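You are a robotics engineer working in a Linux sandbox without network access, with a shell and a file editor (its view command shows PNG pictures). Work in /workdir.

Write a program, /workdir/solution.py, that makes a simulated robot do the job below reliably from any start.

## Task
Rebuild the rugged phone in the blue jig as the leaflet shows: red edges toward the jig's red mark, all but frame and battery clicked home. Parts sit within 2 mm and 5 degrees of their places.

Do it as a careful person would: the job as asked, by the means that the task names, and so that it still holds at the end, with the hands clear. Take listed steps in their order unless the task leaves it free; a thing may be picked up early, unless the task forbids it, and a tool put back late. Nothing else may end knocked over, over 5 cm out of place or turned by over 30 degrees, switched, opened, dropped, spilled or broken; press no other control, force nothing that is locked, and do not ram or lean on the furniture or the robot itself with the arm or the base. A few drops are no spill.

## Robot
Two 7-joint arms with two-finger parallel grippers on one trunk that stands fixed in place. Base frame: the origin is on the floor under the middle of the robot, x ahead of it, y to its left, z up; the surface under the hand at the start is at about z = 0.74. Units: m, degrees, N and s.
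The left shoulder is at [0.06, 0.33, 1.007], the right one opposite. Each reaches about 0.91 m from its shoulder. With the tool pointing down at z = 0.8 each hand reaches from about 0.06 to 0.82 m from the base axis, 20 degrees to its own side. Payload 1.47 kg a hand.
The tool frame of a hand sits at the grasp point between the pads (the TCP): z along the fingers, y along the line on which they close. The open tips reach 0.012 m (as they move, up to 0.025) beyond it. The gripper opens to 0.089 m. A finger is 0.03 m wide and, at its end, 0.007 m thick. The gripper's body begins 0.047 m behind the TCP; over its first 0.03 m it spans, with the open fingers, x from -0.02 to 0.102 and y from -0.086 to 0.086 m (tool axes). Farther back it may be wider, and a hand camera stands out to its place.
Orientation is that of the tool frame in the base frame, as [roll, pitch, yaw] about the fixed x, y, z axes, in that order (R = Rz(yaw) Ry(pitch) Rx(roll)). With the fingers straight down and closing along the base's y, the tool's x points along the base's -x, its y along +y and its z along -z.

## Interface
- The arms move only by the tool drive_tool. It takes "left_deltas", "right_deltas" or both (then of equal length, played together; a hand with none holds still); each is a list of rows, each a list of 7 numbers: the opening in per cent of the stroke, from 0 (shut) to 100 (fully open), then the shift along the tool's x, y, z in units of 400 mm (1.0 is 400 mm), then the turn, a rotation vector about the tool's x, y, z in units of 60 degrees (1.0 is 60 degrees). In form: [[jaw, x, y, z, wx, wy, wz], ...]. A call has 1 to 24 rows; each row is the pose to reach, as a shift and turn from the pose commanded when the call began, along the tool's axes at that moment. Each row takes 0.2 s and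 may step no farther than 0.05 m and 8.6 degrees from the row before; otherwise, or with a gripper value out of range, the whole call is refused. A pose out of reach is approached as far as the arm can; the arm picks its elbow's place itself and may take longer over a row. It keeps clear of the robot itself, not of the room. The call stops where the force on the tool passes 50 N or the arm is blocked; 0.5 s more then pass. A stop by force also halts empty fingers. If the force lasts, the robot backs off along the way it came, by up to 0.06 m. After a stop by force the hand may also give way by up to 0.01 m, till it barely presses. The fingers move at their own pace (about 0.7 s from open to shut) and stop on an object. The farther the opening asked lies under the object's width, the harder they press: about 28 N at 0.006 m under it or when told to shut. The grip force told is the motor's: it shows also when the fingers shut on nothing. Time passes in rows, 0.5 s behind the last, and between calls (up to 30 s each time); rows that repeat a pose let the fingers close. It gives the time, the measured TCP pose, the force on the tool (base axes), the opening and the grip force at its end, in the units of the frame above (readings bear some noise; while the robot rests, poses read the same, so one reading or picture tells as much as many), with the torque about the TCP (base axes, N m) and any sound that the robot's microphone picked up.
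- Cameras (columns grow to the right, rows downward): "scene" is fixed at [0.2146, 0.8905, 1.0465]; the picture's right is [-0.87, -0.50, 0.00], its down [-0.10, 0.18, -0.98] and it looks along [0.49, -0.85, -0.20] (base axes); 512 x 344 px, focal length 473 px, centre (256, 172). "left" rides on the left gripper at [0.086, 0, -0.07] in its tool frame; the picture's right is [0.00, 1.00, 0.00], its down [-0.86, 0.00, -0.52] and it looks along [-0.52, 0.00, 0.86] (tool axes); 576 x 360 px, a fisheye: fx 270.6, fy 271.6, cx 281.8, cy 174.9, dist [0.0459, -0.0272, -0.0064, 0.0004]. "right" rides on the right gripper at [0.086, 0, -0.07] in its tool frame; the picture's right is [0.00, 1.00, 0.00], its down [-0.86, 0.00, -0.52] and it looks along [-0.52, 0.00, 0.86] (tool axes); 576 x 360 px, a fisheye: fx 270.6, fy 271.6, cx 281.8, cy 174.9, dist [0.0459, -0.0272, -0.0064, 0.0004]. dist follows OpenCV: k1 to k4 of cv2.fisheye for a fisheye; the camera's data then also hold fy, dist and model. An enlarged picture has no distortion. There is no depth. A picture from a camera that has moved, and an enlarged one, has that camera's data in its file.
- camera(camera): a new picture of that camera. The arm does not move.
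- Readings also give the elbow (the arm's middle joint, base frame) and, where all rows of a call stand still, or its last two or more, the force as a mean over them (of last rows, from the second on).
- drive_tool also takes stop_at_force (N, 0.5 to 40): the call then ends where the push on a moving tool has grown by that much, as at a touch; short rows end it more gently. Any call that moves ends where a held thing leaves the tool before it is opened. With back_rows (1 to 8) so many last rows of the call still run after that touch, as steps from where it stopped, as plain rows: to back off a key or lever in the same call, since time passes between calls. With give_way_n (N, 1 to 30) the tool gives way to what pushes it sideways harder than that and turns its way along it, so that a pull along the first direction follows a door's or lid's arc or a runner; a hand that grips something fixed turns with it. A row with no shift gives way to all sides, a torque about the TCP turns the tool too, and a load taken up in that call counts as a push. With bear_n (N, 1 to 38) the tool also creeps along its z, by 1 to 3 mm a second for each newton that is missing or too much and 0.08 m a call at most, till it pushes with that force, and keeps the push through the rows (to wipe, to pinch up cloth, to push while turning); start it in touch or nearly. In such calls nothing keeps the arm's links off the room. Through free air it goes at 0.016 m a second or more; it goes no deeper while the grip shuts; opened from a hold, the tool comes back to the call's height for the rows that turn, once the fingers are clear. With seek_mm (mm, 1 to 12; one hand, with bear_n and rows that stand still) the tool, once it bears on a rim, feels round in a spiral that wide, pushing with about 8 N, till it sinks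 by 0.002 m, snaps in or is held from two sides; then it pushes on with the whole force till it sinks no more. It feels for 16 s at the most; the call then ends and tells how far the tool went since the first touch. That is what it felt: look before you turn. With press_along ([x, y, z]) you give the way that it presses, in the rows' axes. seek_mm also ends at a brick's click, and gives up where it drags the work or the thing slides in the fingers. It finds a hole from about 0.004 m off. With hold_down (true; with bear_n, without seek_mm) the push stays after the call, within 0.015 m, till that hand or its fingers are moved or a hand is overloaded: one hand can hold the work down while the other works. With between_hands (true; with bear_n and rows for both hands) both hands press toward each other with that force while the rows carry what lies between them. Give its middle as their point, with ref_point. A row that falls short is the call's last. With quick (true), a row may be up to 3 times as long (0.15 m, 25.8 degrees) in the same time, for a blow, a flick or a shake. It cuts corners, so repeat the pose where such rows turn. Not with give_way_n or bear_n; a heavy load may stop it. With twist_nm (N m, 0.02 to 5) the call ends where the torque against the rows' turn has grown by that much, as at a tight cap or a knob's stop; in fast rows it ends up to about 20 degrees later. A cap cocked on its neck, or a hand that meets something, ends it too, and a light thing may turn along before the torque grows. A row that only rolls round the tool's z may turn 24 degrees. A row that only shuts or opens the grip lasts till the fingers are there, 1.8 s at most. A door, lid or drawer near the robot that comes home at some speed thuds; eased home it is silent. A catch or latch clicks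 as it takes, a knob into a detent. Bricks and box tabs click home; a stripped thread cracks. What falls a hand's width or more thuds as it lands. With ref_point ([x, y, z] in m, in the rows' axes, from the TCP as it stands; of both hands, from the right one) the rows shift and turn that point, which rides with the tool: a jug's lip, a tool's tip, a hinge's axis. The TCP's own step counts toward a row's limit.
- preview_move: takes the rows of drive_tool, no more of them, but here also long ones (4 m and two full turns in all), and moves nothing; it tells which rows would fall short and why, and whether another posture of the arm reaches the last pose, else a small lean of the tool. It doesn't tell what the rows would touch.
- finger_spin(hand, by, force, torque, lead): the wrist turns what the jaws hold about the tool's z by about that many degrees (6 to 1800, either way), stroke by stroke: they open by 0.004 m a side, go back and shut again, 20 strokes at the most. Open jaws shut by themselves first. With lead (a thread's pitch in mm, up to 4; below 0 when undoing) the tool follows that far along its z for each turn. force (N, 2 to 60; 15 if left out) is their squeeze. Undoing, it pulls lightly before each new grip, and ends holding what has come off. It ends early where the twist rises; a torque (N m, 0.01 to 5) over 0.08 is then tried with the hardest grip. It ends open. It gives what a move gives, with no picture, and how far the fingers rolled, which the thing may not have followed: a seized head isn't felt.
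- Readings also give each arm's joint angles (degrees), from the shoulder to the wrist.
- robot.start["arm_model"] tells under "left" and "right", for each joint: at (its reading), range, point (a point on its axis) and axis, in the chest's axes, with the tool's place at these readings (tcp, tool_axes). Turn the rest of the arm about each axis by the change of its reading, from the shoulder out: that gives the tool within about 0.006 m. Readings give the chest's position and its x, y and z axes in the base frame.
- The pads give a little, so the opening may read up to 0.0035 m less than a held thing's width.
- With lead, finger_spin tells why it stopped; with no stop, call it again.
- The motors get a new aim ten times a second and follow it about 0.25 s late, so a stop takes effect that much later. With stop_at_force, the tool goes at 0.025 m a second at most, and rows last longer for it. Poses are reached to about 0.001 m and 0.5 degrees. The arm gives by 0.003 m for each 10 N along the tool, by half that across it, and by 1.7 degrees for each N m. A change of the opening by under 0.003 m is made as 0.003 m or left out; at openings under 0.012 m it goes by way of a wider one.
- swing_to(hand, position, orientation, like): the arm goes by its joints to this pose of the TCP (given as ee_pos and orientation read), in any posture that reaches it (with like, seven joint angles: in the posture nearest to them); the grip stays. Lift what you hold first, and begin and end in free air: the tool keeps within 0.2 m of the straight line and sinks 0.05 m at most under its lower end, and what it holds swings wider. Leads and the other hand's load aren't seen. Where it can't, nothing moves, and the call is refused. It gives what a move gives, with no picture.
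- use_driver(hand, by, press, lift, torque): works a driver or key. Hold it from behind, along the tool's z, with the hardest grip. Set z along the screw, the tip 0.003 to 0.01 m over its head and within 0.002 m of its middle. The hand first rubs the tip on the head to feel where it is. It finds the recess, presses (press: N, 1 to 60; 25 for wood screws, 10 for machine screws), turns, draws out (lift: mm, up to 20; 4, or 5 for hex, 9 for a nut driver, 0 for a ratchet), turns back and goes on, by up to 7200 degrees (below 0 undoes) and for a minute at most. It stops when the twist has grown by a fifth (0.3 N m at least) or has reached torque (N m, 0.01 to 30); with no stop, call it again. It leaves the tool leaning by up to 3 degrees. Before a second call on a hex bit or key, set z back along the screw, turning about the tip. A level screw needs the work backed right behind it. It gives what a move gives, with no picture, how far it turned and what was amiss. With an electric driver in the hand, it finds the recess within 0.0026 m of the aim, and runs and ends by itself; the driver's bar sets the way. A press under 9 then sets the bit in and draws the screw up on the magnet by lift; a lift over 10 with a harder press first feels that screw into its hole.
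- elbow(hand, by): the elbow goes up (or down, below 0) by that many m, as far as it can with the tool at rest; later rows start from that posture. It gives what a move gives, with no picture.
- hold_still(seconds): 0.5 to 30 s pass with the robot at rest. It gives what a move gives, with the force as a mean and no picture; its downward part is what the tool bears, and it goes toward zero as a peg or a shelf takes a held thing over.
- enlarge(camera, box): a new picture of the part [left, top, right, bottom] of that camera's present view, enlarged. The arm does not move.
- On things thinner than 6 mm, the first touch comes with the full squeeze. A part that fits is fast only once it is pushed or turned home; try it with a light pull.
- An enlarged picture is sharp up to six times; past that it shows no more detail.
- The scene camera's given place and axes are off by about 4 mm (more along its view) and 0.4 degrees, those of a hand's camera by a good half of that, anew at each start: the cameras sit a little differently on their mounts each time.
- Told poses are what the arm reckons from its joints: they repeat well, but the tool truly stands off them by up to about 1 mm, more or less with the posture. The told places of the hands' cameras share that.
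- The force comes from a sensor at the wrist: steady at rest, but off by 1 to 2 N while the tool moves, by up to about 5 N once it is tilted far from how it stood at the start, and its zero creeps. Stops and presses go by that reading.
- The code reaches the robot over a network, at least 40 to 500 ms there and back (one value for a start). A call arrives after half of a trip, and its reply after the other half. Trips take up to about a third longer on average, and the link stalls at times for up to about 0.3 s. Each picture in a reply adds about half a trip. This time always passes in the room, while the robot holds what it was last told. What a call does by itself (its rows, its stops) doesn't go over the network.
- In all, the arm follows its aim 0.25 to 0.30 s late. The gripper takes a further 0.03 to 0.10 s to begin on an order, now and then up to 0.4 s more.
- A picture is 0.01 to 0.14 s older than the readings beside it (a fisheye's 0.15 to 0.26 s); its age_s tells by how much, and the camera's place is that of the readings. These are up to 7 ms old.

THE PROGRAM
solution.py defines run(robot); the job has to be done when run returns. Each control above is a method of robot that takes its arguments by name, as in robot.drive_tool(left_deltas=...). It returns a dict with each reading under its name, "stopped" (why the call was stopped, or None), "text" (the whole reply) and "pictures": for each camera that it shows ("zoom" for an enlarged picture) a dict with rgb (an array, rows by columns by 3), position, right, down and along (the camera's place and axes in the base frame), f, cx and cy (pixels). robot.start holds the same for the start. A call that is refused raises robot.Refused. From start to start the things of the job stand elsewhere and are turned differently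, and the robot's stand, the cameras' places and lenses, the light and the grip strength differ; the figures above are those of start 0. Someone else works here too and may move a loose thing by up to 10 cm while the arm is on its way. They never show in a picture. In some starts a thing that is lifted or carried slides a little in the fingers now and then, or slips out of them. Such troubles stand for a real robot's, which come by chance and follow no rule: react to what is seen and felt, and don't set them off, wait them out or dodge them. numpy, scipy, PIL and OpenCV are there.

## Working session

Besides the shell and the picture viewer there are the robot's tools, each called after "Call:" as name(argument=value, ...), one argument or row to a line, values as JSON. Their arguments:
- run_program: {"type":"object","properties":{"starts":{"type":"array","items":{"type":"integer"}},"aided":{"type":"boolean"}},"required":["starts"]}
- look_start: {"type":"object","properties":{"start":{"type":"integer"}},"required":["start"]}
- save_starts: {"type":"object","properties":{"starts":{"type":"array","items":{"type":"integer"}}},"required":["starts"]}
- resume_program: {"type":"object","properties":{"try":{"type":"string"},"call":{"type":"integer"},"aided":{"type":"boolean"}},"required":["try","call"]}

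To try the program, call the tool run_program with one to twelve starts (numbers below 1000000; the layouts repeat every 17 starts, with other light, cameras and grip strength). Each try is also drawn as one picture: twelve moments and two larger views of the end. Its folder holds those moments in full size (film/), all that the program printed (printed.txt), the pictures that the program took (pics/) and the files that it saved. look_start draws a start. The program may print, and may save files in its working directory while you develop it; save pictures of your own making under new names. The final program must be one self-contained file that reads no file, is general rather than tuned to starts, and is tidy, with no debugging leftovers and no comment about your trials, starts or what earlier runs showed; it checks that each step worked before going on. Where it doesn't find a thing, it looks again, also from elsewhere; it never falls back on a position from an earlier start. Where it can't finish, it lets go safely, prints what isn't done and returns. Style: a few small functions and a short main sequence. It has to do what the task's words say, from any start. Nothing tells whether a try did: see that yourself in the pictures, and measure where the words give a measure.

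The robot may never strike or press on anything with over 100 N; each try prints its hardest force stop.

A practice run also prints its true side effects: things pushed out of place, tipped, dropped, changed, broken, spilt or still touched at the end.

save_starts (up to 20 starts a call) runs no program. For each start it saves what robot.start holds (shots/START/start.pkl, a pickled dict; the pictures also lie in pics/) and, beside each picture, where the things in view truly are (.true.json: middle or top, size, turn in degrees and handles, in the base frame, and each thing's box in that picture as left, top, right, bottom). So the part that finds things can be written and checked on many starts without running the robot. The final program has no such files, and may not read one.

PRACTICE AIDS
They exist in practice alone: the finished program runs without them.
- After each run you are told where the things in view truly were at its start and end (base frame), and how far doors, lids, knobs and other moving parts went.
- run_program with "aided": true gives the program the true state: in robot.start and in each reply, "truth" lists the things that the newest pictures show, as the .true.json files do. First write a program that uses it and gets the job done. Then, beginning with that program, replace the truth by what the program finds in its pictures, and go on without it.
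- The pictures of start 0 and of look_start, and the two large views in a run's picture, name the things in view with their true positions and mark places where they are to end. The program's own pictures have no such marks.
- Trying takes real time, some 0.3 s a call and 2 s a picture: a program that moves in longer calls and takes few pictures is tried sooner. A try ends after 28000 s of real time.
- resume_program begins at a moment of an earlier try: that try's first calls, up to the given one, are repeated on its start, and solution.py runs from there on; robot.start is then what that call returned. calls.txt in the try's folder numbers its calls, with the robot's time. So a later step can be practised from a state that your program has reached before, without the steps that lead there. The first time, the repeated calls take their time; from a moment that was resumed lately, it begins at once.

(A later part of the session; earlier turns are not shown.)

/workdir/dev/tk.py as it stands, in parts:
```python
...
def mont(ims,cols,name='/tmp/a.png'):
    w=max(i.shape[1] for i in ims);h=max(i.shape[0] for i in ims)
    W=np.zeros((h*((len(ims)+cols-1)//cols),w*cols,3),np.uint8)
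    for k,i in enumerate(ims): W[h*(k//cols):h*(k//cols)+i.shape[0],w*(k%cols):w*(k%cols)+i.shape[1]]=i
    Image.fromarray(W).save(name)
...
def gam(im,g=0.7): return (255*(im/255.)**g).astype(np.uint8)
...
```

```bash
cd /workdir/dev; cat m3.py m4.py; for f in m1 m2 m3 m4; do echo == $f; timeout 250 python $f.py 2>&1 | grep -v "view offs" | cut -c1-110; done
```

```text
from meas import *
np.set_printoptions(suppress=True)
D=pickle.load(open('D13c.pkl','rb'))
print('FRAME')
pr={'top':[0,0,148,60,0,7],'bot':[0,0,148,60,-4,7],'red':[66.5,0,8,44.5,0,0,'wns'],'floor':[0,0,137.5,50.6,0,0,'ns'],'or':[15,1,70,8,0,0]}
bx=[(0,0,148,60,-4,0)]
fr={'top':'z','bot':'z','floor':'h','red':'uh','or':'uvwh'}
x,V,o2,M=solve(D[8:17],[635.8,183.4,743.5,0,0,87],pr,fr,bx,Ws=(8,5,3,2,2),step=1.5,sig=(.3,.3,.3,.1,.1,.1))
c=x[:3]/1000
ims=[]
for i,uc in ((14,65),(8,65),(15,18),(9,18),(15,-42),(10,-42),(16,-66),(10,-66)):
    Mi=M[i-8]; r=0.00004
    cc=ap(Mi,np.array([uc,-22,0])/1000); ims.append(grid(gam(rect(D[i],cc,x[5],(0.018,0.018),r)),r,1,2))
    print(i,uc,(ap(np.linalg.inv(Mi),D[i]['position'])*1000).round(1))
mont(ims,4)
print('JIG')
pr={'top':[0,0,174,84,0,0],'red':[78.8,0,6,45,4,0]}
bx=[(0,0,174,84,-12,0)]
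for k,b in {'e1':(78.8,0,8,48),'e2':(-78.8,0,8,48),'p1':(67.5,34,9,7),'p2':(67.5,-34,9,7),'p3':(-67.5,34,9,7),'p4':(-67.5,-34,9,7)}.items():
    pr[k]=[*b,4,0]; pr[k+'f']=[*b,0,0]; bx.append((*b,0,3.5))
pr['bot']=[0,0,174,84,-12,0]
fr={k:'uvwh' if k[-1]=='f' else 'uvwhz' for k in pr}; fr.update(top='wh',bot='z')
x,V,o2,M=solve(D[0:8],[523.7,210.5,751.7,0,0,90.2],pr,fr,bx,Ws=(4,3,2,2),step=1.,sig=(.3,.3,.3,.1,.1,.1))
mont([o2[3],o2[7]],2,'/tmp/b.png')
from meas import *
np.set_printoptions(suppress=True)
D=pickle.load(open('D13c.pkl','rb'))
print('JIG')
pr={'top':[0,0,174,84,0,0],'red':[78.8,0,6,45,4,0]}
bx=[(0,0,174,84,-12,0)]
for k,b in {'e1':(78.8,0,8,48),'e2':(-78.8,0,8,48),'p1':(67.5,34,9,7),'p2':(67.5,-34,9,7),'p3':(-67.5,34,9,7),'p4':(-67.5,-34,9,7)}.items():
    pr[k]=[*b,4,0]; pr[k+'f']=[*b,0,0]; bx.append((b[0],b[1],b[2]-1,b[3]-1,0,3.5))
x,V,o2,M=solve(D[0:8],[523.7,210.5,751.7,0,0,90.2],{'top':pr['top']},{},bx,Ws=(4,3,2,2),step=1.,sig=(.3,.3,.3,.1,.1,.1))
ims=[]
for i,uc in ((3,72),(7,-72),(1,72),(5,-72)):
    Mi=M[i]; r=0.00007
    cc=ap(Mi,np.array([uc,0,0])/1000); ims.append(grid(gam(rect(D[i],cc,x[5],(0.034,0.09),r)),r,2,4))
    print(i,uc,(ap(np.linalg.inv(Mi),D[i]['position'])*1000).round(1))
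mont(ims,4)
def small(i,name,c,w,h,t,r,extra,fr2={}):
    print(name)
    pr={'top':[0,0,w,h,0,r],'bot':[0,0,w,h,-t,r]}; pr.update(extra)
    fr={k:'uvwh' for k in pr}; fr.update(top='',bot='z'); fr.update(fr2)
    k=0.7 if r>=w/2 else 1
    x,V,o,M=solve(D[i:i+3],c,pr,fr,[(0,0,w*k,h*k,-t,0)],Ws=(12,8,5,3,2,2),step=0.4,sig=(.3,.3,.3,.1,.1,.1))
    return [cv2.resize(a[160:700,160:700],None,fx=.55,fy=.55,interpolation=cv2.INTER_AREA) for a in o[1:]]
def dots(du,dv): return {f'd{i}{j}':[i*du,j*dv,1.2,1.2,0,1] for i in (-1,0,1) for j in (-1,1)}
import sys,io,contextlib
ims=[]
ims+=small(35,'wide',[497,344.4,755.3,0,0,97],10,10,5,0,{'l':[0,0,8,8,1,9],'c':[0,0,4.4,4.4,1,9]},{'l':'wz','c':'wz'})
ims+=small(38,'main',[491,396,755.3,0,0,97],14,14,5,0,{'l':[0,0,12,12,0,9],'l2':[0,0,12,12,1,9]},{'l':'w','l2':'wz'})
ims+=small(41,'ear',[546.3,403,756,0,0,97],13,8,5.5,0,{'l':[0,0,9,4,0,0]})
ims+=small(44,'ls',[553,351.4,754,0,0,97],18,20,3.6,0,dots(5,3))
ims+=small(47,'spk',[608.5,358.4,756,0,0,97],16,22,5.5,0.5,{'l':[0,0,11,16,0,2]})
ims+=small(50,'ss',[602,410,754,0,0,97],18,12,3.6,0,dots(5,3))
ims+=small(53,'mot',[657.4,417,755,0,0,97],10,10,4.5,9,{'l':[0,0,6.8,6.8,0,9]},{'top':'z'})
ims+=small(56,'lens',[664,365.4,754,0,0,97],20,36,3.6,2,{f'l{j}{d}':[0,j*8.3,d,d,0,9] for j in (1,-1) for d in (12.4,10)})
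ims+=small(59,'hatch',[719.7,372.4,754,0,0,97],24,34,3.6,2,{f's{j}':[6*j,0,1.6,24,0,0] for j in (1,0,-1)})
ims+=small(62,'sens',[713,424,754.5,0,0,97],13,13,4.5,9,{'l':[0,0,6.4,6.4,0,9]},{'top':'z'})
print('BAT')
pr={'top':[0,0,56,50,0,0],'bot':[0,0,56,50,-8.5,0],'red':[25,0,6,50,0,0,'w'],'lab':[-3.5,0,46,45,0,0]}
x,V,o,M=solve(D[26:29],[616,34.5,759,0,0,91.4],pr,{'red':'u','lab':'uvwh','bot':'z'},[(0,0,56,50,-8.5,0)],Ws=(8,5,3,2,2),sig=(.3,.3,.3,.1,.1,.1))
ims+=[cv2.resize(a,(297,297),interpolation=cv2.INTER_AREA) for a in o]
mont(ims,6,'/tmp/b.png')
== m1
pose [ 4.4155e+02  3.0830e+01  7.5385e+02 -1.0000e-02 -2.2000e-01  9.1420e+01]
  top [ 0.  0. 48. 50.  0.] n 588 mad 0.18
  red [22.71  0.    2.5  50.    0.  ] n 98 mad 0.20
  bot [ 0.   0.  48.  50.  -1.2] n 148 mad 0.20
  chip1 [-12.06 -10.97  10.07  14.13   0.02] n 143 mad 0.21
  chip2 [-12.07  15.03  10.09   6.09   0.07] n 96 mad 0.12
  main_in [ 12.93 -14.04  14.48  14.53   0.  ] n 54 mad 0.18
  main_out [ 13.23 -14.29  16.53  16.51   1.51] n 204 mad 0.14
  wide_in [12.93  2.61 10.46 10.61  0.  ] n 48 mad 0.14
  wide_out [12.9   2.33 13.17 12.52  1.47] n 155 mad 0.15
  ear_in [12.93 17.07 13.48  8.52  0.  ] n 40 mad 0.26
  ear_out [12.9  17.03 16.13  9.94  1.5 ] n 157 mad 0.18
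  ls_in [-12.06 -11.04  18.59  20.65   0.  ] n 89 mad 0.12
  ls_out [-12.05 -10.99  21.1   23.14   1.53] n 264 mad 0.07
  ss_in [-12.16  15.1   18.76  12.52   0.  ] n 70 mad 0.14
  ss_out [-12.06  15.01  21.11  15.18   1.55] n 216 mad 0.09
pose [ 5.2660e+02  3.2710e+01  7.5363e+02  1.7000e-01 -1.5000e-01  9.1400e+01]
  top [ 0.  0. 26. 50.  0.] n 452 mad 0.11
  red [11.71  0.    2.5  50.    0.  ] n 150 mad 0.11
  bot [ 0.    0.   26.   50.   -1.28] n 125 mad 0.12
  gold [-10.67   4.28   4.32   4.47   1.4 ] n 48 mad 0.20
  spk_in [ -0.05 -11.    16.55  22.58   0.  ] n 96 mad 0.14
  spk_out [  0.03 -10.99  19.19  23.96   1.59] n 260 mad 0.15
  mot_in [-0.11 14.06 10.34 10.55  0.  ] n 85 mad 0.38
  mot_out [-0.09 14.14 13.   13.23  1.5 ] n 117 mad 0.41
== m2
SHELL
pose [7.3167e+02 2.0050e+02 7.5177e+02 1.6000e-01 1.0000e-02 8.8000e+01]
  top [  0.   0. 148.  60.   0.] n 1044 mad 0.07
  bot [  0.     0.   148.    60.   -13.23] n 135 mad 0.15
  red [71.59  0.    4.82 44.04  0.  ] n 156 mad 0.14
  g1 [-46.02   7.49  14.08  11.09   0.  ] n 157 mad 0.12
  g2 [-46.01  -7.51  14.08  11.11   0.  ] n 157 mad 0.09
  h1 [57.02  2.59  7.78  7.72  0.  ] n 49 mad 0.12
  h2 [ 56.99 -13.99  11.78  11.73   0.  ] n 81 mad 0.11
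  s0 [-2.327e+01 -1.000e-02  2.580e+00  4.005e+01  0.000e+00] n 348 mad 0.16
  s1 [-1.727e+01 -1.000e-02  2.580e+00  4.005e+01  0.000e+00] n 348 mad 0.15
  s2 [-1.127e+01 -1.000e-02  2.580e+00  4.005e+01  0.000e+00] n 321 mad 0.17
  s3 [-5.270e+00 -1.000e-02  2.600e+00  4.004e+01  0.000e+00] n 276 mad 0.11
  s4 [ 0.72 -0.    2.6  40.03  0.  ] n 290 mad 0.09
  s5 [ 6.720e+00 -1.000e-02  2.580e+00  4.004e+01  0.000e+00] n 288 mad 0.14
  hatch_in [-4.598e+01  1.000e-02  2.450e+01  3.461e+01  0.000e+00] n 241 mad 0.05
  hatch_out [-4.569e+01 -1.000e-02  2.604e+01  3.681e+01  2.070e+00] n 363 mad 0.17
  hatch_foot [-45.16   4.63  26.15  35.39   0.  ] n 279 mad 0.16
  lens_in [56.98 -5.99 20.59 36.61  0.  ] n 171 mad 0.13
  lens_out [57.01 -6.   22.93 38.94  1.59] n 259 mad 0.24
  lens_foot [58.02 -6.19 22.68 39.19  0.  ] n 60 mad 0.18
  sens_in [25.95 -0.04 13.31 13.46  0.  ] n 168 mad 0.35
  sens_out [25.65 -0.05 14.98 16.24  2.37] n 178 mad 0.48
  sens_foot [25.98 -0.05 16.61 16.77  0.  ] n 163 mad 0.48
FRAME
pose [6.3880e+02 1.8346e+02 7.4278e+02 1.7000e-01 0.0000e+00 8.7040e+01]
  top [  0.    0.  148.   60.    4.1] n 684 mad 0.18
  bot [  0.    0.  148.   60.    4.1] n 684 mad 0.18
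  red [66.05  3.13  8.   44.71  0.  ] n 89 mad 0.08
  floor [  0.     3.13 137.5   50.82   0.  ] n 872 mad 0.10
  or [15.31  4.14 69.24  8.16  0.  ] n 505 mad 0.10
  r1 [-69.27   0.     2.32  54.     2.9 ] n 99 mad 0.05
  r1f [-69.22   0.     2.33  50.     0.  ] n 92 mad 0.15
  r2 [-40.68   0.     1.52  54.     4.42] n 349 mad 0.15
  r2f [-40.91   0.     1.69  50.     0.  ] n 147 mad 0.33
  r3 [15.81  0.    0.53 54.    4.31] n 257 mad 0.14
  r3f [19.36  0.    2.18 50.    0.  ] n 56 mad 0.75
  r4 [69.71  0.    1.71 54.    4.41] n 182 mad 0.14
  r4f [69.94  0.    2.03 50.    0.  ] n 96 mad 0.10
== m3
FRAME
pose [635.93 183.4  744.56   0.15  -0.06  87.04]
  top [  0.     0.   148.    60.     0.68] n 194 mad 0.31
  bot [  0.     0.   148.    60.    -5.24] n 137 mad 0.08
  red [66.07  0.    8.   44.04  0.  ] n 117 mad 0.04
  floor [  0.     0.   137.5   50.07   0.  ] n 896 mad 0.04
  or [15.02  1.   70.19  8.04  0.  ] n 550 mad 0.08
14 65 [ 67.9   4.1 136.3]
8 65 [-71.1  -4.7 136.8]
15 18 [ 67.7   4.1 136.2]
9 18 [-71.3  -4.7 136.7]
15 -42 [ 67.7   4.1 136.2]
10 -42 [-71.2  -4.7 136.7]
16 -66 [ 67.8   4.  136.3]
10 -66 [-71.2  -4.7 136.7]
JIG
pose [524.4  210.57 754.9    0.15   0.11  90.16]
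  top [  0.     0.   171.02  80.99   0.  ] n 3905 mad 0.13
  red [78.17  0.55  5.66 45.25  4.27] n 815 mad 0.10
  e1 [77.2  -0.25  7.61 46.87  4.26] n 883 mad 0.15
  e1f [77.84  0.25  8.38 46.66  0.  ] n 399 mad 0.11
  e2 [-77.01  -0.12   8.45  46.97   1.66] n 428 mad 0.17
  e2f [-77.55  -0.13   8.43  46.62   0.  ] n 366 mad 0.33
  p1 [66.04 33.28  9.5   7.53  3.6 ] n 238 mad 0.29
  p1f [66.08 33.32  9.44  6.02  0.  ] n 112 mad 0.26
  p2 [ 66.   -33.81   9.38   7.68   3.6 ] n 256 mad 0.33
  p2f [ 66.01 -33.79   9.45   6.31   0.  ] n 84 mad 0.25
  p3 [-65.56  33.24  10.06   7.51   2.03] n 152 mad 0.36
  p3f [-65.69  33.69   9.2    7.03   0.  ] n 121 mad 0.37
  p4 [-65.64 -33.46  10.11   7.76   2.01] n 194 mad 0.44
  p4f [-65.82 -33.65   9.4    6.24   0.  ] n 132 mad 0.49
  bot [  0.     0.   174.    84.    -7.46] n 787 mad 0.52
== m4
JIG
pose [523.98 210.67 750.95  -0.8    0.01  90.17]
  top [  0.   0. 174.  84.   0.] n 4025 mad 0.11
3 72 [ 66.7 -13.1 146.1]
7 -72 [-107.9  -12.1  145.2]
1 72 [-21.7  74.8 142. ]
5 -72 [ -21.2 -100.9  143.1]
wide
pose [496.8  344.61 756.87  -0.17   8.48  97.4 ]
  top [ 0.  0. 10. 10.  0.] n 219 mad 0.14
  bot [ 0.    0.   10.   10.   -5.25] n 90 mad 0.14
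  l [0.   0.   7.69 7.69 1.52] n 111 mad 0.45
  c [0.   0.   4.33 4.33 0.94] n 64 mad 0.29
main
pose [490.36 395.76 754.65  -0.18  -0.62  98.1 ]
  top [ 0.  0. 14. 14.  0.] n 396 mad 0.59
  bot [ 0.    0.   14.   14.   -6.36] n 162 mad 0.24
  l [ 0.    0.   12.28 12.28  0.  ] n 275 mad 0.20
  l2 [ 0.    0.   12.29 12.29  0.03] n 277 mad 0.20
ear
pose [545.82 403.27 755.95  -0.04  -0.2   97.32]
  top [ 0.  0. 13.  8.  0.] n 300 mad 0.15
  bot [ 0.    0.   13.    8.   -5.63] n 130 mad 0.16
  l [-0.03 -0.12  9.14  4.25  0.  ] n 172 mad 0.22
ls
pose [552.64 351.96 754.15   0.32   0.13  97.35]
  top [ 0.  0. 18. 20.  0.] n 545 mad 0.14
  bot [ 0.   0.  18.  20.  -4.5] n 223 mad 0.19
  d-1-1 [-5.21 -3.02  1.22  1.24  0.  ] n 27 mad 0.49
  d-11 [-5.21  3.09  1.22  1.24  0.  ] n 27 mad 0.34
  d0-1 [-0.14 -3.04  1.24  1.23  0.  ] n 27 mad 0.18
  d01 [-0.12  3.09  1.26  1.23  0.  ] n 27 mad 0.36
  d1-1 [ 4.97 -3.02  1.23  1.24  0.  ] n 27 mad 0.32
  d11 [4.97 3.08 1.23 1.23 0.  ] n 27 mad 0.32
spk
pose [608.15 359.   755.79   0.26   0.31  97.43]
  top [ 0.  0. 16. 22.  0.] n 499 mad 0.18
  bot [ 0.    0.   16.   22.   -5.82] n 225 mad 0.29
  l [-0.18  0.05 11.21 16.3   0.  ] n 238 mad 0.31
ss
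pose [601.2  409.8  751.75  -0.05   0.11  97.41]
  top [ 0.  0. 18. 12.  0.] n 426 mad 0.12
  bot [ 0.    0.   18.   12.   -3.95] n 144 mad 0.11
  d-1-1 [-5.07 -3.8   0.72 -0.03  0.  ] n 26 mad 0.53
  d-11 [-5.14  2.99  1.22  1.23  0.  ] n 27 mad 0.31
  d0-1 [-0.02 -3.79  0.77 -0.03  0.  ] n 25 mad 0.38
  d01 [-0.07  2.98  1.24  1.24  0.  ] n 27 mad 0.82
  d1-1 [ 5.03 -3.79  0.88 -0.04  0.  ] n 24 mad 0.45
  d11 [5.   2.98 1.14 1.23 0.  ] n 27 mad 0.95
mot
pose [  656.84   417.75   756.07     0.11    -0.02 -5307.9 ]
  top [ 0.    0.   10.   10.   -0.45] n 227 mad 0.11
  bot [ 0.    0.   10.   10.   -5.06] n 155 mad 0.14
  l [-0.    0.    6.8   6.79  0.  ] n 159 mad 0.09
lens
pose [663.54 366.18 753.93   0.08  -0.16  97.43]
  top [ 0.  0. 20. 36.  0.] n 684 mad 0.19
  bot [ 0.    0.   20.   36.   -4.25] n 265 mad 0.24
  l112.4 [-0.09  8.37 12.53 12.48  0.  ] n 291 mad 0.29
  l110 [-0.1   8.37 10.08 10.04  0.  ] n 234 mad 0.28
  l-112.4 [-0.09 -8.32 12.53 12.48  0.  ] n 291 mad 0.32
  l-110 [-0.11 -8.33 10.07 10.04  0.  ] n 234 mad 0.28
hatch
pose [719.24 372.85 753.6    0.23  -0.69  97.33]
  top [ 0.  0. 24. 34.  0.] n 585 mad 0.18
  bot [ 0.    0.   24.   34.   -4.13] n 204 mad 0.14
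  s1 [ 5.99  0.05  1.72 24.18  0.  ] n 312 mad 0.19
  s0 [-0.06  0.05  1.72 24.2   0.  ] n 308 mad 0.12
  s-1 [-6.12  0.05  1.72 24.21  0.  ] n 316 mad 0.16
sens
pose [  712.52   424.69   754.33     0.24    -0.01 10904.54]
  top [ 0.    0.   13.   13.   -0.47] n 285 mad 0.16
  bot [ 0.    0.   13.   13.   -4.26] n 223 mad 0.21
  l [ 0.   -0.01  6.38  6.43  0.  ] n 150 mad 0.21
BAT
pose [616.08  34.46 757.36   0.16  -0.56  91.3 ]
  top [ 0.  0. 56. 50.  0.] n 616 mad 0.41
  bot [ 0.   0.  56.  50.  -9.1] n 158 mad 0.17
  red [25.18  0.    6.   50.    0.  ] n 150 mad 0.10
  lab [-3.74 -0.12 46.97 46.65  0.  ] n 520 mad 0.22
```

```bash
cd /workdir/dev; cat > base2.py <<'EOF'
import numpy as np, cv2, json, pickle
from scipy.spatial.transform import Rotation as Rot
from PIL import Image
np.set_printoptions(suppress=True,precision=2,linewidth=200)
def Rz(a): return Rot.from_euler('z',a,degrees=True).as_matrix()
DOWN=np.diag([-1.,1,-1])
def down(yaw=0,pitch=0):
    return Rot.from_euler('y',-pitch,degrees=True).as_matrix()@Rz(yaw)@DOWN
TIPW=[0,9.6,17.7,30.7,45,57.7,70.7,88.7]; TIPZ=[24.1,25.0,25.2,24.9,23.6,21.8,18.4,12.1]
def tip(w): return np.interp(w,TIPW,TIPZ)
class Arm:
    def __init__(s,robot,hand):
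        s.r=robot;s.h=hand;s.last=robot.start
        s.p,s.R=s.meas(); s.w=min(89,robot.start[hand+'_grip_width']*1000)
        x=-s.R[:,0]; s.yaw=np.degrees(np.arctan2(x[1],x[0])); s.yaw-=360*(s.yaw>20); s.tilt=0
    def meas(s):
        return np.array(s.last[s.h+'_ee_pos'])*1000,Rot.from_euler('xyz',s.last[s.h+'_orientation'],degrees=True).as_matrix()
    def go(s,p=None,yaw=None,tilt=None,w=None,step=40,hold=0,tag=None,**kw):
        p=s.p if p is None else np.array(p,float)
        yaw=s.yaw if yaw is None else yaw; tilt=s.tilt if tilt is None else tilt
        w=s.w if w is None else w
        n=int(max(1,np.ceil(np.linalg.norm(p-s.p)/step),np.ceil(np.hypot(yaw-s.yaw,tilt-s.tilt)/7.5)))
        if n+hold>24:
            s.go((p+s.p)/2,(yaw+s.yaw)/2,(tilt+s.tilt)/2,w,step,**kw)
            if s.last['stopped']: return s.last
            return s.go(p,yaw,tilt,w,step,hold,tag,**kw)
        rows=[]
        for i in range(n+hold):
            a=min(1,(i+1)/n)
            d=s.R.T@(p-s.p)*a; r=Rot.from_matrix(s.R.T@down(s.yaw+a*(yaw-s.yaw),s.tilt+a*(tilt-s.tilt))).as_rotvec(degrees=True)
            rows.append([float(x) for x in (w/0.89,*(d/400),*(r/60))])
        s.last=s.r.drive_tool(**{s.h+'_deltas':rows},**kw)
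        s.w=w; s.yaw=yaw; s.tilt=tilt
        m,Rm=s.meas()
        if s.last['stopped'] or 'out of reach' in s.last['text'] or 'bear_n' in kw: s.p=m; s.R=down(yaw,tilt)
        else: s.p=p; s.R=down(yaw,tilt)
        if tag or s.last['stopped']:
            l=s.last; known=('clock','left_','right_','chest','left joints','right joints')
            print(tag,'p',m,'err',m-p,Rot.from_matrix(Rm@down(yaw,tilt).T).as_rotvec(degrees=True),'F',l[s.h+'_force'],'T',l[s.h+'_wrist_torque'],'w',l[s.h+'_grip_width'],l[s.h+'_grasp_force'],'t',l['clock'],'|',' / '.join(t for t in l['text'].split('\n') if t.strip() and not t.startswith(known)))
        return s.last
def save(pic,name): Image.fromarray(pic['rgb']).save(name)
CAM=np.array([86,0,-70.])
def fish_px(pic,P):
    d=np.array(P)-pic['position']; x,y,z=d@pic['right'],d@pic['down'],d@pic['along']
    r=np.hypot(x,y); t=np.arctan2(r,z); k=[0.0459,-0.0272,-0.0064,0.0004]; td=t*(1+k[0]*t**2+k[1]*t**4+k[2]*t**6+k[3]*t**8)
    return np.array([281.8+270.6*td*x/max(r,1e-9),174.9+271.6*td*y/max(r,1e-9)])
LOG=[]
def zoom_at(robot,arm,P,half=42,tag=''):
    p,R=arm.meas()
    pic=dict(position=p+R@CAM,right=R@[0,1,0],down=R@[-0.857,0,-0.515],along=R@[-0.515,0,0.857])
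    u,v=fish_px(pic,P)
    z=robot.enlarge(camera=arm.h,box=[int(max(0,u-half)),int(max(0,v-half)),int(min(576,u+half)),int(min(360,v+half))])['pictures']['zoom']
    z=dict(z); z.update(tag=tag,tcp=p,R=R,w=arm.last[arm.h+'_grip_width']*1000); LOG.append(z); pickle.dump(LOG,open('log.pkl','wb'))
    return z
P13=dict(jig=(523.9,210.6,752,90.17),frame=(635.9,183.4,740,87.04),logic=(441.55,30.83,751,91.4),charge=(526.6,32.7,751,91.4),
 wide=(496.8,344.6,751,97.4),main=(490.3,395.9,751,97.4),ear=(545.8,403.3,751,97.4),ls=(552.6,352,751,97.4),spk=(608.15,359,751,97.4),ss=(601.3,410.4,751,97.4),
 mot=(656.8,417.75,751,97.4),lens=(663.5,366.2,751,97.4),hatch=(719.2,372.85,751,97.4),sens=(712.5,424.7,751,97.4),bat=(616.1,34.5,751,91.3),shell=(731.7,200.5,740,88))
def J(u,v,z):
    j=P13['jig']; return np.array(j[:3])+Rz(j[3])@[u,v,z]
UP=np.array([0,0,1.])
EOF
cat > e1.py <<'EOF'
def move(robot,L,name,W,grip,tgt,turn=0,op=10):
    x,y,z,a=P13[name]; yaw=a-180+turn; p=np.array([x,y,z+grip+tip(W)])
    L.go([*L.p[:2],830]); L.go([x,y,830],yaw,w=W+op); L.go(p+UP*8,hold=2); L.go(p,step=4,hold=2,stop_at_force=4,tag=name+' down')
    zoom_at(robot,L,[x,y,z+3],50 if W<30 else 90,name+' open')
    L.go(w=max(0,W-8),hold=5,tag='shut')
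    L.go(p+UP*15,step=5,hold=3,tag='lift')
    zoom_at(robot,L,[x,y,z+18],50 if W<30 else 90,name+' held')
    L.go([x,y,830]); q=tgt+UP*(grip+tip(W)); L.go([*q[:2],830],P13['jig'][3]-180+turn)
    L.go(q+UP*6,hold=4,tag='hover')
    zoom_at(robot,L,tgt+UP*5,50 if W<30 else 90,name+' hover')
    L.go(q-UP*3,step=1,stop_at_force=3,tag='touch %s'%q)
    zoom_at(robot,L,tgt+UP*5,50 if W<30 else 90,name+' touch')
    return q
def run(robot):
    L=Arm(robot,'left'); Rr=Arm(robot,'right')
    Rr.go([300,-300,1060])
    L.go([570,200,900],-90)
    q=move(robot,L,'frame',60,1.5,J(0,0,0))
    L.go(w=70,hold=3,tag='open'); L.go(L.p+UP*30,hold=3); zoom_at(robot,L,J(0,0,0),120,'frame done')
    q=move(robot,L,'logic',50,0.7,J(44,0,5))
    L.go(L.p-UP*12,step=1,stop_at_force=25,tag='push')
    L.go(w=60,hold=3,tag='open'); L.go(L.p+UP*30,hold=3); zoom_at(robot,L,J(44,0,5),90,'logic done')
EOF
cat base2.py e1.py > ../solution.py
```

```text
(no output)
```

Call:
run_program(
  starts=[13],
  aided=true,
)

```text
start 13: the program ran to its end; ended at 53 s after 37 calls; force stops 0; side effects: none; picture: runs/009_start13/film.png
truly, at the start (base frame, m): screen frame middle [0.636, 0.182, 0.744], turned -93.0 degrees; thick battery middle [0.616, 0.034, 0.755], turned -89.0 degrees; logic board middle [0.441, 0.03, 0.753], turned -89.0 degrees; charging board middle [0.526, 0.032, 0.753], turned -89.0 degrees; main camera middle [0.491, 0.395, 0.754], turned -83.0 degrees; wide camera middle [0.497, 0.344, 0.754], turned -83.0 degrees; earpiece middle [0.546, 0.403, 0.754], turned -83.0 degrees; large shield middle [0.553, 0.351, 0.753], turned -83.0 degrees; small shield middle [0.602, 0.41, 0.753], turned -83.0 degrees; loudspeaker middle [0.609, 0.358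, 0.754], turned -83.0 degrees; vibration motor middle [0.657, 0.417, 0.754], turned -83.0 degrees; back shell middle [0.732, 0.2, 0.747], turned -92.0 degrees; lens cover middle [0.664, 0.365, 0.753], turned -83.0 degrees; finger sensor middle [0.713, 0.424, 0.753], turned -83.0 degrees; card hatch middle [0.72, 0.372, 0.753], turned -83.0 degrees; microscope head middle [0.564, -0.085, 0.8], turned -90.0 degrees
truly, at the end (base frame, m): screen frame middle [0.525, 0.21, 0.756], turned -90.0 degrees; thick battery middle [0.616, 0.034, 0.755], turned -89.0 degrees; logic board middle [0.525, 0.253, 0.762], turned -90.0 degrees; charging board middle [0.526, 0.032, 0.753], turned -89.0 degrees; main camera middle [0.491, 0.395, 0.754], turned -83.0 degrees; wide camera middle [0.497, 0.344, 0.754], turned -83.0 degrees; earpiece middle [0.546, 0.403, 0.754], turned -83.0 degrees; large shield middle [0.553, 0.351, 0.753], turned -83.0 degrees; small shield middle [0.602, 0.41, 0.753], turned -83.0 degrees; loudspeaker middle [0.609, 0.358, 0.754], turned -83.0 degrees; vibration motor middle [0.657, 0.417, 0.754], turned -83.0 degrees; back shell middle [0.732, 0.2, 0.747], turned -92.0 degrees; lens cover middle [0.664, 0.365, 0.753], turned -83.0 degrees; finger sensor middle [0.713, 0.424, 0.753], turned -83.0 degrees; card hatch middle [0.72, 0.372, 0.753], turned -83.0 degrees; long parts board middle [0.605, 0.384, 0.745], turned -83.0 degrees
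frame down p [635.8 183.2 762.7] err [-0.1 -0.2  0. ] [-0.   -0.   -0.04] F [0.0, 0.0, 0.0] T [0.0, 0.0, 0.0] w 0.07 0.0 t 11.8 | 
shut p [635.8 183.3 762.8] err [-0.1 -0.1  0.1] [-0.   -0.   -0.04] F [-0.3, 0.1, 0.4] T [-0.06, 0.04, -0.03] w 0.06 27.4 t 14.3 | 
lift p [635.7 183.6 777.1] err [-0.2  0.2 -0.6] [-0.   -0.   -0.04] F [-0.1, 0.2, -0.8] T [-0.03, -0.01, -0.01] w 0.06 27.5 t 16.2 | 
hover p [524.5 211.2 780.6] err [ 0.6  0.6 -0.1] [-0.1   0.3  -0.17] F [0.0, 0.2, -0.6] T [-0.03, 0.01, 0.0] w 0.06 27.1 t 22.3 | 
touch [523.9 210.6 774.7] p [524.  211.1 778.1] err [0.1 0.5 6.4] [-0.    0.3  -0.17] F [-0.1, 0.2, -0.7] T [-0.03, -0.01, 0.0] w 0.06 27.7 t 24.3 | stopped in row 6 (left hand): the force on the tool changed by as much as was asked; the commanded pose now lies on the row's line, as far along as the tool got
open p [524.  211.1 778.1] err [0. 0. 0.] [-0.    0.3  -0.17] F [0.1, -0.2, -0.1] T [0.03, 0.02, 0.0] w 0.0704 0.1 t 26.2 | 
logic down p [441.6  30.6 774.9] err [ 0.05 -0.23  0.31] [-0.   0.1  0.2] F [-0.2, -0.2, -0.2] T [0.03, -0.02, 0.0] w 0.0604 0.0 t 35.2 | 
shut p [441.6  30.7 775.2] err [ 0.05 -0.13  0.61] [-0.   0.1  0.2] F [0.1, -0.1, 0.3] T [0.02, 0.0, 0.0] w 0.05 26.8 t 37.5 | 
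lift p [441.7  30.7 789.4] err [ 0.15 -0.13 -0.19] [-0.   0.1  0.2] F [0.0, 0.1, -0.5] T [-0.01, 0.0, -0.01] w 0.05 27.0 t 39.4 | 
hover p [524.  254.2 786.4] err [ 0.23 -0.4  -0.19] [-0.1  -0.1  -0.17] F [-0.1, -0.2, -0.2] T [0.03, -0.01, 0.0] w 0.05 27.1 t 44.5 | 
touch [523.77 254.6  780.59] p [524.2 254.2 783.5] err [ 0.43 -0.4   5.91] [-0.1  -0.   -0.17] F [0.1, -0.3, 0.0] T [0.04, 0.01, -0.01] w 0.05 26.1 t 46.5 | stopped in row 5 (left hand): the force on the tool changed by as much as was asked; the commanded pose now lies on the row's line, as far along as the tool got
push p [525.2 254.1 783.5] err [ 1.  -0.1 12. ] [ 0.   -0.   -0.17] F [0.2, 0.5, 1.1] T [-0.02, 0.06, 0.0] w 0.05 27.1 t 49.9 | stopped in row 12 (left hand): the force on the tool changed by as much as was asked; the commanded pose now lies on the row's line, as far along as the tool got
open p [523.9 254.7 782.5] err [-1.3  0.6 -1. ] [ 0.   -0.   -0.17] F [0.1, 0.1, 0.0] T [-0.03, 0.02, 0.0] w 0.0596 0.1 t 51.6 |
```

```bash
cd /workdir/dev; cat > sl.py <<'EOF'
import sys,glob
from tk import *
def load(run): return pickle.load(open(glob.glob('/workdir/runs/%03d_*/log.pkl'%run)[0],'rb'))
if __name__=='__main__':
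    L=load(int(sys.argv[1])); cols=int(sys.argv[2]); sz=int(sys.argv[3]); idx=eval(sys.argv[4]) if len(sys.argv)>4 else range(len(L))
    ims=[]
    for i in idx:
        z=L[i]; im=cv2.resize(gam(z['rgb']),(sz,sz*z['rgb'].shape[0]//z['rgb'].shape[1]),interpolation=cv2.INTER_AREA); cv2.putText(im,'%d %s'%(i,z['tag']),(4,14),0,0.45,(255,255,0),1); ims.append(im)
    mont(ims,cols)
EOF
python sl.py 9 3 520 "[2,3,4,5,8,9]"
```

```text
(no output)
```

View /tmp/a.png

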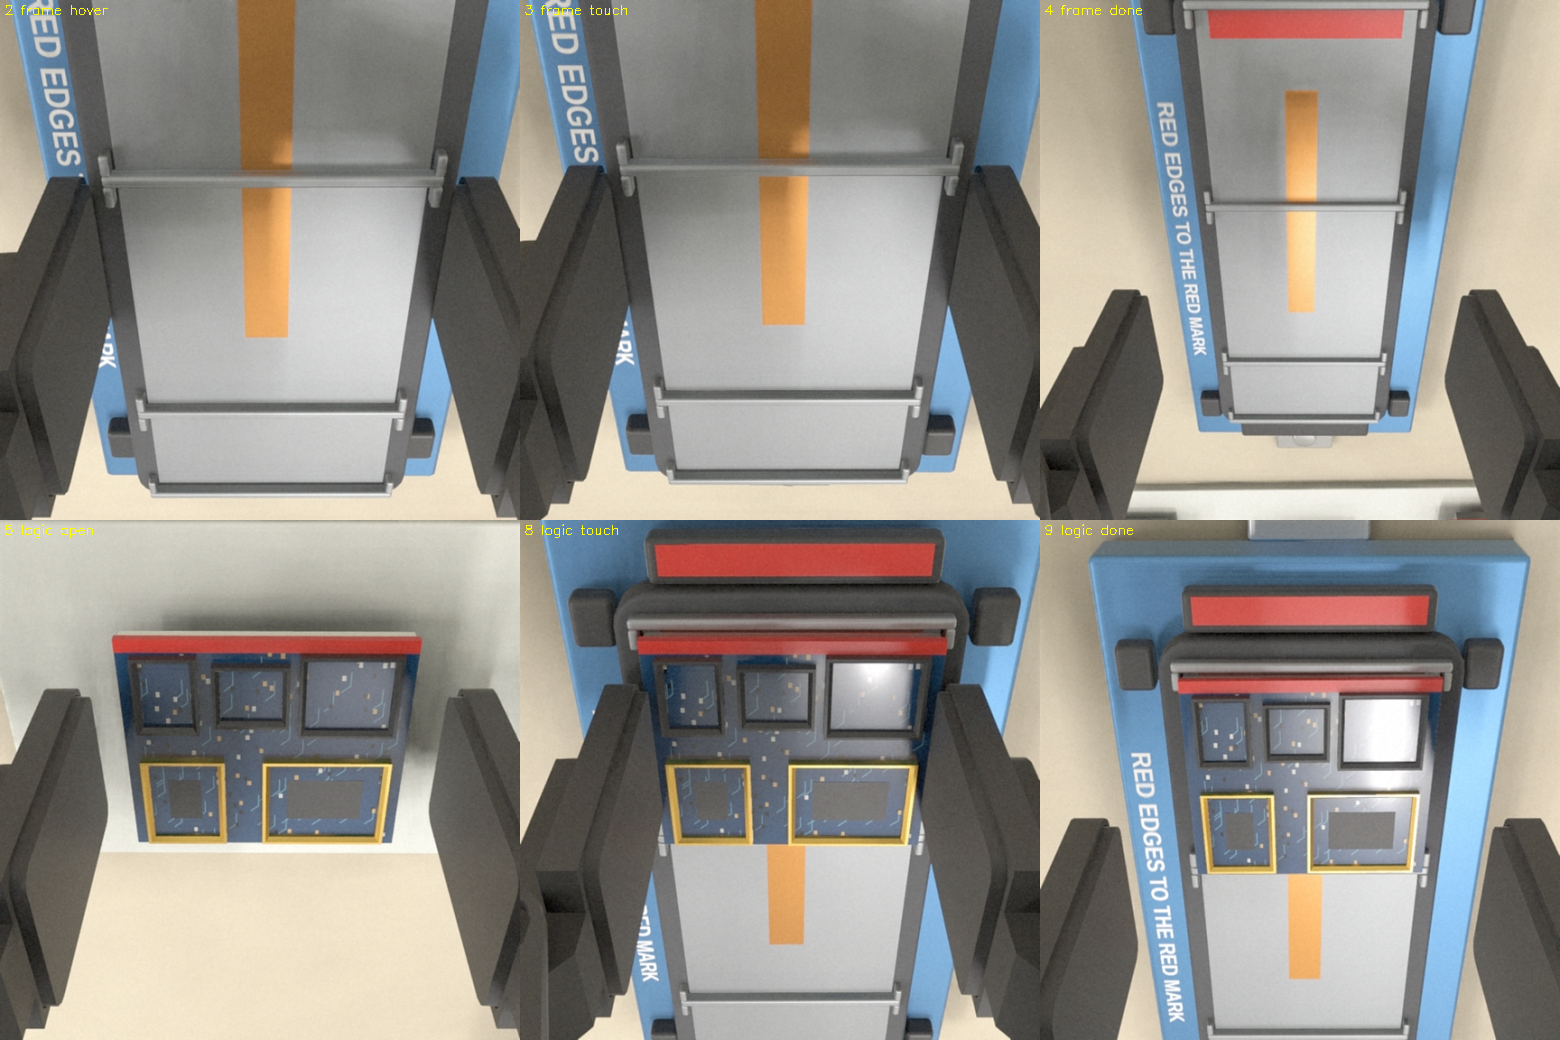

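```bash
cd /workdir/dev; cut -c1-150 ../runs/009_start13/calls.txt | tail -12; cat > e2.py <<'EOF'
def run(robot):
    L=Arm(robot,'left'); L.w=42
    L.go(L.p+UP*2,hold=2,tag='up'); L.go(L.p+[0,1.2,0],hold=2,tag='shift')
    L.go(L.p-UP*8,step=1,stop_at_force=3,tag='touch')
    zoom_at(robot,L,J(44,0,5),90,'touch')
    for f in (10,20,30,40):
        L.go(L.p-UP*16,step=1,stop_at_force=f,tag='push %d'%f)
    zoom_at(robot,L,J(44,0,5),90,'push')
    L.go(w=60,hold=3,tag='open'); L.go(L.p+UP*30,hold=3); zoom_at(robot,L,J(44,0,5),90,'logic done')
    print(L.last['truth'])
EOF
cat base2.py e2.py > ../solution.py
```

```text
26 39.4 s drive_tool
27 39.5 s enlarge
28 40.7 s drive_tool
29 42.6 s drive_tool
30 44.5 s drive_tool
31 44.7 s enlarge
32 46.5 s drive_tool
33 46.6 s enlarge
34 49.9 s drive_tool
35 51.6 s drive_tool
36 53.1 s drive_tool
37 53.2 s enlarge
```

Call:
resume_program(
  try="009_start13",
  call=32,
  aided=true,
)

```text
start 13: the program ran to its end; ended at 68 s after 12 calls; force stops 0; side effects: none; picture: runs/010_start13/film.png
truly, at the start (base frame, m): screen frame middle [0.636, 0.182, 0.744], turned -93.0 degrees; thick battery middle [0.616, 0.034, 0.755], turned -89.0 degrees; logic board middle [0.441, 0.03, 0.753], turned -89.0 degrees; charging board middle [0.526, 0.032, 0.753], turned -89.0 degrees; main camera middle [0.491, 0.395, 0.754], turned -83.0 degrees; wide camera middle [0.497, 0.344, 0.754], turned -83.0 degrees; earpiece middle [0.546, 0.403, 0.754], turned -83.0 degrees; large shield middle [0.553, 0.351, 0.753], turned -83.0 degrees; small shield middle [0.602, 0.41, 0.753], turned -83.0 degrees; loudspeaker middle [0.609, 0.358, 0.754], turned -83.0 degrees; vibration motor middle [0.657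, 0.417, 0.754], turned -83.0 degrees; back shell middle [0.732, 0.2, 0.747], turned -92.0 degrees; lens cover middle [0.664, 0.365, 0.753], turned -83.0 degrees; finger sensor middle [0.713, 0.424, 0.753], turned -83.0 degrees; card hatch middle [0.72, 0.372, 0.753], turned -83.0 degrees; microscope head middle [0.564, -0.085, 0.8], turned -90.0 degrees
truly, at the end (base frame, m): screen frame middle [0.525, 0.21, 0.756], turned -90.0 degrees; thick battery middle [0.616, 0.034, 0.755], turned -89.0 degrees; logic board middle [0.525, 0.254, 0.761], turned -90.0 degrees; charging board middle [0.526, 0.032, 0.753], turned -89.0 degrees; main camera middle [0.491, 0.395, 0.754], turned -83.0 degrees; wide camera middle [0.497, 0.344, 0.754], turned -83.0 degrees; earpiece middle [0.546, 0.403, 0.754], turned -83.0 degrees; large shield middle [0.553, 0.351, 0.753], turned -83.0 degrees; small shield middle [0.602, 0.41, 0.753], turned -83.0 degrees; loudspeaker middle [0.609, 0.358, 0.754], turned -83.0 degrees; vibration motor middle [0.657, 0.417, 0.754], turned -83.0 degrees; back shell middle [0.732, 0.2, 0.747], turned -92.0 degrees; lens cover middle [0.664, 0.365, 0.753], turned -83.0 degrees; finger sensor middle [0.713, 0.424, 0.753], turned -83.0 degrees; card hatch middle [0.72, 0.372, 0.753], turned -83.0 degrees; long parts board middle [0.605, 0.384, 0.745], turned -83.0 degrees
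6 0. ] F [-12.9, 2.2, 35.5] T [-0.02, 0.64, 0.01] w 0.05 27.0 t 63.0 | 
open p [525.  255.2 782. ] err [ 0.5  0.  15.6] [-0.   0.6  0.1] F [-0.2, 0.2, 0.0] T [-0.04, -0.02, -0.01] w 0.0596 0.0 t 65.9 | 
[{'name': 'screen frame', 'centre': [0.525, 0.21, 0.756], 'size': [0.148, 0.06, 0.008], 'yaw': -90.0, 'tilt': 0, 'foot_top_z': [0.752, 0.76]}, {'name': 'thick battery', 'centre': [0.616, 0.034, 0.755], 'size': [0.056, 0.05, 0.009], 'yaw': -89.0, 'tilt': 0, 'foot_top_z': [0.751, 0.76]}, {'name': 'logic board', 'centre': [0.525, 0.254, 0.761], 'size': [0.048, 0.05, 0.005], 'yaw': -90.0, 'tilt': 0, 'foot_top_z': [0.758, 0.763]}, {'name': 'charging board', 'centre': [0.526, 0.032, 0.753], 'size': [0.026, 0.05, 0.005], 'yaw': -89.0, 'tilt': 0, 'foot_top_z': [0.751, 0.756]}, {'name': 'main camera', 'centre': [0.491, 0.395, 0.754], 'size': [0.014, 0.014, 0.006], 'yaw': -83.0, 'tilt': 0, 'foot_top_z': [0.751, 0.757]}, {'name': 'wide camera', 'centre': [0.497, 0.344, 0.754], 'size': [0.01, 0.01, 0.006], 'yaw': -83.0, 'tilt': 0, 'foot_top_z': [0.751, 0.757]}, {'name': 'earpiece', 'centre': [0.546, 0.403, 0.754], 'size': [0.013, 0.008, 0.006], 'yaw': -83.0, 'tilt': 0, 'foot_top_z': [0.751, 0.757]}, {'name': 'large shield', 'centre': [0.553, 0.351, 0.753], 'size': [0.018, 0.02, 0.004], 'yaw': -83.0, 'tilt': 0, 'foot_top_z': [0.751, 0.755]}, {'name': 'small shield', 'centre': [0.602, 0.41, 0.753], 'size': [0.018, 0.012, 0.004], 'yaw': -83.0, 'tilt': 0, 'foot_top_z': [0.751, 0.755]}, {'name': 'loudspeaker', 'centre': [0.609, 0.358, 0.754], 'size': [0.016, 0.022, 0.006], 'yaw': -83.0, 'tilt': 0, 'foot_top_z': [0.751, 0.757]}, {'name': 'vibration motor', 'centre': [0.657, 0.417, 0.754], 'size': [0.01, 0.01, 0.005], 'yaw': -83.0, 'tilt': 0, 'foot_top_z': [0.751, 0.756]}, {'name': 'back shell',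 'centre': [0.732, 0.2, 0.747], 'size': [0.148, 0.06, 0.015], 'yaw': -92.0, 'tilt': 0, 'foot_top_z': [0.74, 0.755]}, {'name': 'lens cover', 'centre': [0.664, 0.365, 0.753], 'size': [0.02, 0.036, 0.004], 'yaw': -83.0, 'tilt': 0, 'foot_top_z': [0.751, 0.755]}, {'name': 'finger sensor', 'centre': [0.713, 0.424, 0.753], 'size': [0.013, 0.013, 0.005], 'yaw': -83.0, 'tilt': 0, 'foot_top_z': [0.751, 0.756]}, {'name': 'card hatch', 'centre': [0.72, 0.372, 0.753], 'size': [0.024, 0.034, 0.004], 'yaw': -83.0, 'tilt': 0, 'foot_top_z': [0.751, 0.755]}, {'name': 'long parts board', 'centre': [0.605, 0.384, 0.745], 'size': [0.104, 0.28, 0.011], 'yaw': -83.0, 'tilt': 0, 'foot_top_z': [0.74, 0.751]}]
```

```bash
cd /workdir/dev; grep -v "^\[{" ../runs/010_start13/printed.txt | cut -c1-260; python sl.py 10 3 520
```

```text
up p [524.  254.3 785.5] err [0.1 0.2 0. ] [-0.1  0.   0. ] F [0.1, 0.0, 0.0] T [0.0, 0.03, -0.01] w 0.05 26.5 t 47.7 | 
shift p [523.7 255.4 785.2] err [-0.2  0.1 -0.3] [-0.1  0.   0. ] F [0.1, -0.1, 0.0] T [0.0, 0.02, -0.01] w 0.05 27.3 t 49.0 | 
touch p [523.9 255.2 783.6] err [ 0.  -0.1  6.1] [-0.1  0.   0. ] F [-0.1, 0.3, 0.1] T [-0.05, -0.02, 0.0] w 0.05 26.4 t 50.6 | stopped in row 4 (left hand): the force on the tool changed by as much as was asked; the commanded pose now lies on the row's line, 
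push 10 p [524.5 255.  783.5] err [ 0.6 -0.2 15.9] [-0.1  0.   0. ] F [0.0, -0.1, 0.6] T [0.02, 0.01, 0.0] w 0.05 27.8 t 52.8 | stopped in row 7 (left hand): the force on the tool changed by as much as was asked; the commanded pose now lies on the row's line, 
push 20 p [524.4 255.1 783.5] err [-0.1  0.1 16. ] [0. 0. 0.] F [0.1, -0.2, 0.8] T [0.05, 0.07, -0.01] w 0.05 26.7 t 55.5 | stopped in row 11 (left hand): the force on the tool changed by as much as was asked; the commanded pose now lies on the row's line, as 
push 30 p [524.5 255.2 782.4] err [ 0.1  0.1 14.9] [0. 0. 0.] F [-0.2, -0.5, 1.2] T [0.02, 0.07, 0.01] w 0.05 26.6 t 59.2 | heard: snap / stopped in row 15 (left hand): the force on the tool changed by as much as was asked; the commanded pose now lies on the r
push 40 p [525. 255. 782.] err [ 0.5 -0.2 15.6] [0.1 0.6 0. ] F [-12.9, 2.2, 35.5] T [-0.02, 0.64, 0.01] w 0.05 27.0 t 63.0 | 
open p [525.  255.2 782. ] err [ 0.5  0.  15.6] [-0.   0.6  0.1] F [-0.2, 0.2, 0.0] T [-0.04, -0.02, -0.01] w 0.0596 0.0 t 65.9 | 
```

View /tmp/a.png

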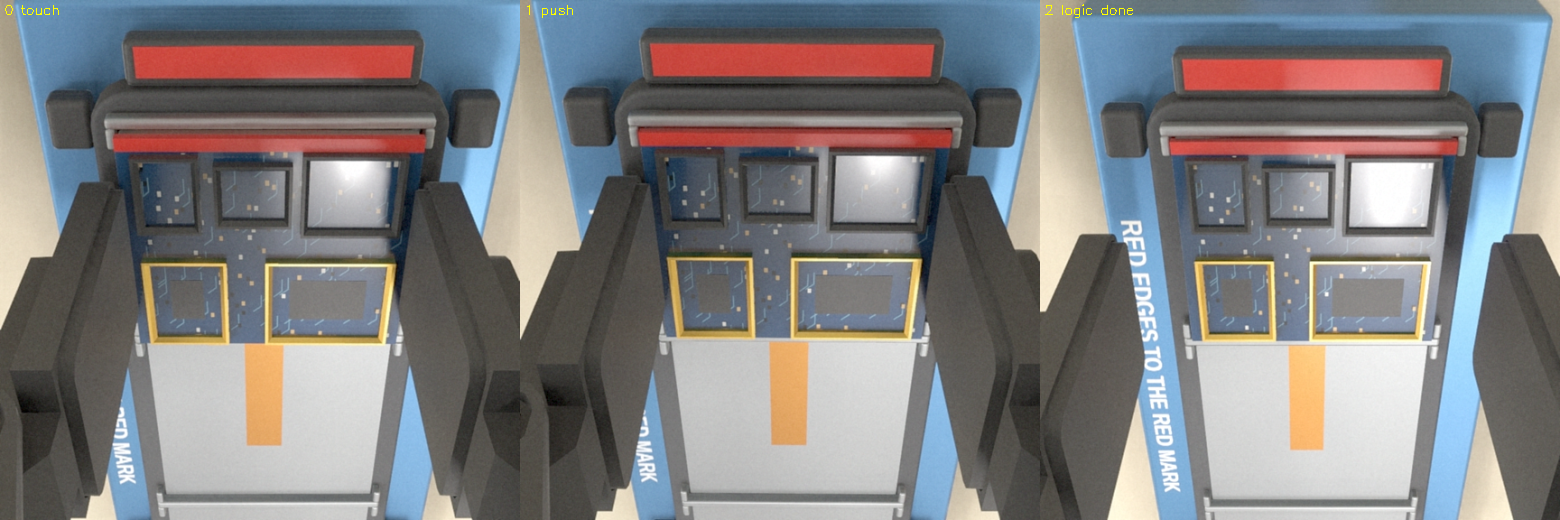

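```bash
cd /workdir/dev; tail -2 ../runs/010_start13/calls.txt; sed -i 's/jig=(523.9,210.6,752,90.17)/jig=(524.6,211.1,752,90.17)/; s/t\.strip() and not t\.startswith(known)))/t.strip() and not t.startswith(known))[:60])/' base2.py; cat > e3.py <<'EOF'
def move(robot,L,name,W,grip,tgt,turn=0,op=8,off=(0,0)):
    x,y,z,a=P13[name]; yaw=a-180+turn; p=np.array([x,y,z+grip+tip(W)])
    h=50 if W<30 else 90
    L.go([*L.p[:2],830]); L.go([x,y,830],yaw,w=W+op); L.go(p+UP*8,hold=2); L.go(p,step=4,hold=2,stop_at_force=4,tag=name+' down')
    L.go(w=max(0,W-8),hold=5,tag='shut')
    L.go(p+UP*15,step=5)
    L.go([x,y,830]); q=tgt+UP*(grip+tip(W))+[*off,0]; L.go([*q[:2],830],P13['jig'][3]-180+turn)
    L.go(q+UP*6,hold=4,tag='hover')
    zoom_at(robot,L,tgt+UP*5,h,name+' hover')
    L.go(q-UP*3,step=1,stop_at_force=3,tag='touch %s'%q)
    for f in (8,14,20,26,32,38):
        r=L.go(L.p-UP*20,step=1,stop_at_force=f,tag='push %d'%f)
        if 'snap' in r['text']: break
    zoom_at(robot,L,tgt+UP*5,h,name+' pushed')
    L.go(w=W+4,hold=3,tag='open'); L.go(L.p+UP*20,hold=3); r=L.last; zoom_at(robot,L,tgt,h,name+' done')
    return q
def run(robot):
    L=Arm(robot,'left')
    move(robot,L,'charge',50,0.7,J(-55,0,5.8))
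    move(robot,L,'wide',10,2.2,J(57,2.6,9))
    move(robot,L,'ear',13,2.2,J(57,17,9),turn=-90)
    move(robot,L,'main',14,2.2,J(57,-14,9),turn=-90)
EOF
cat base2.py e3.py > ../solution.py
```

```text
43 67.4 s drive_tool
44 67.5 s enlarge
```

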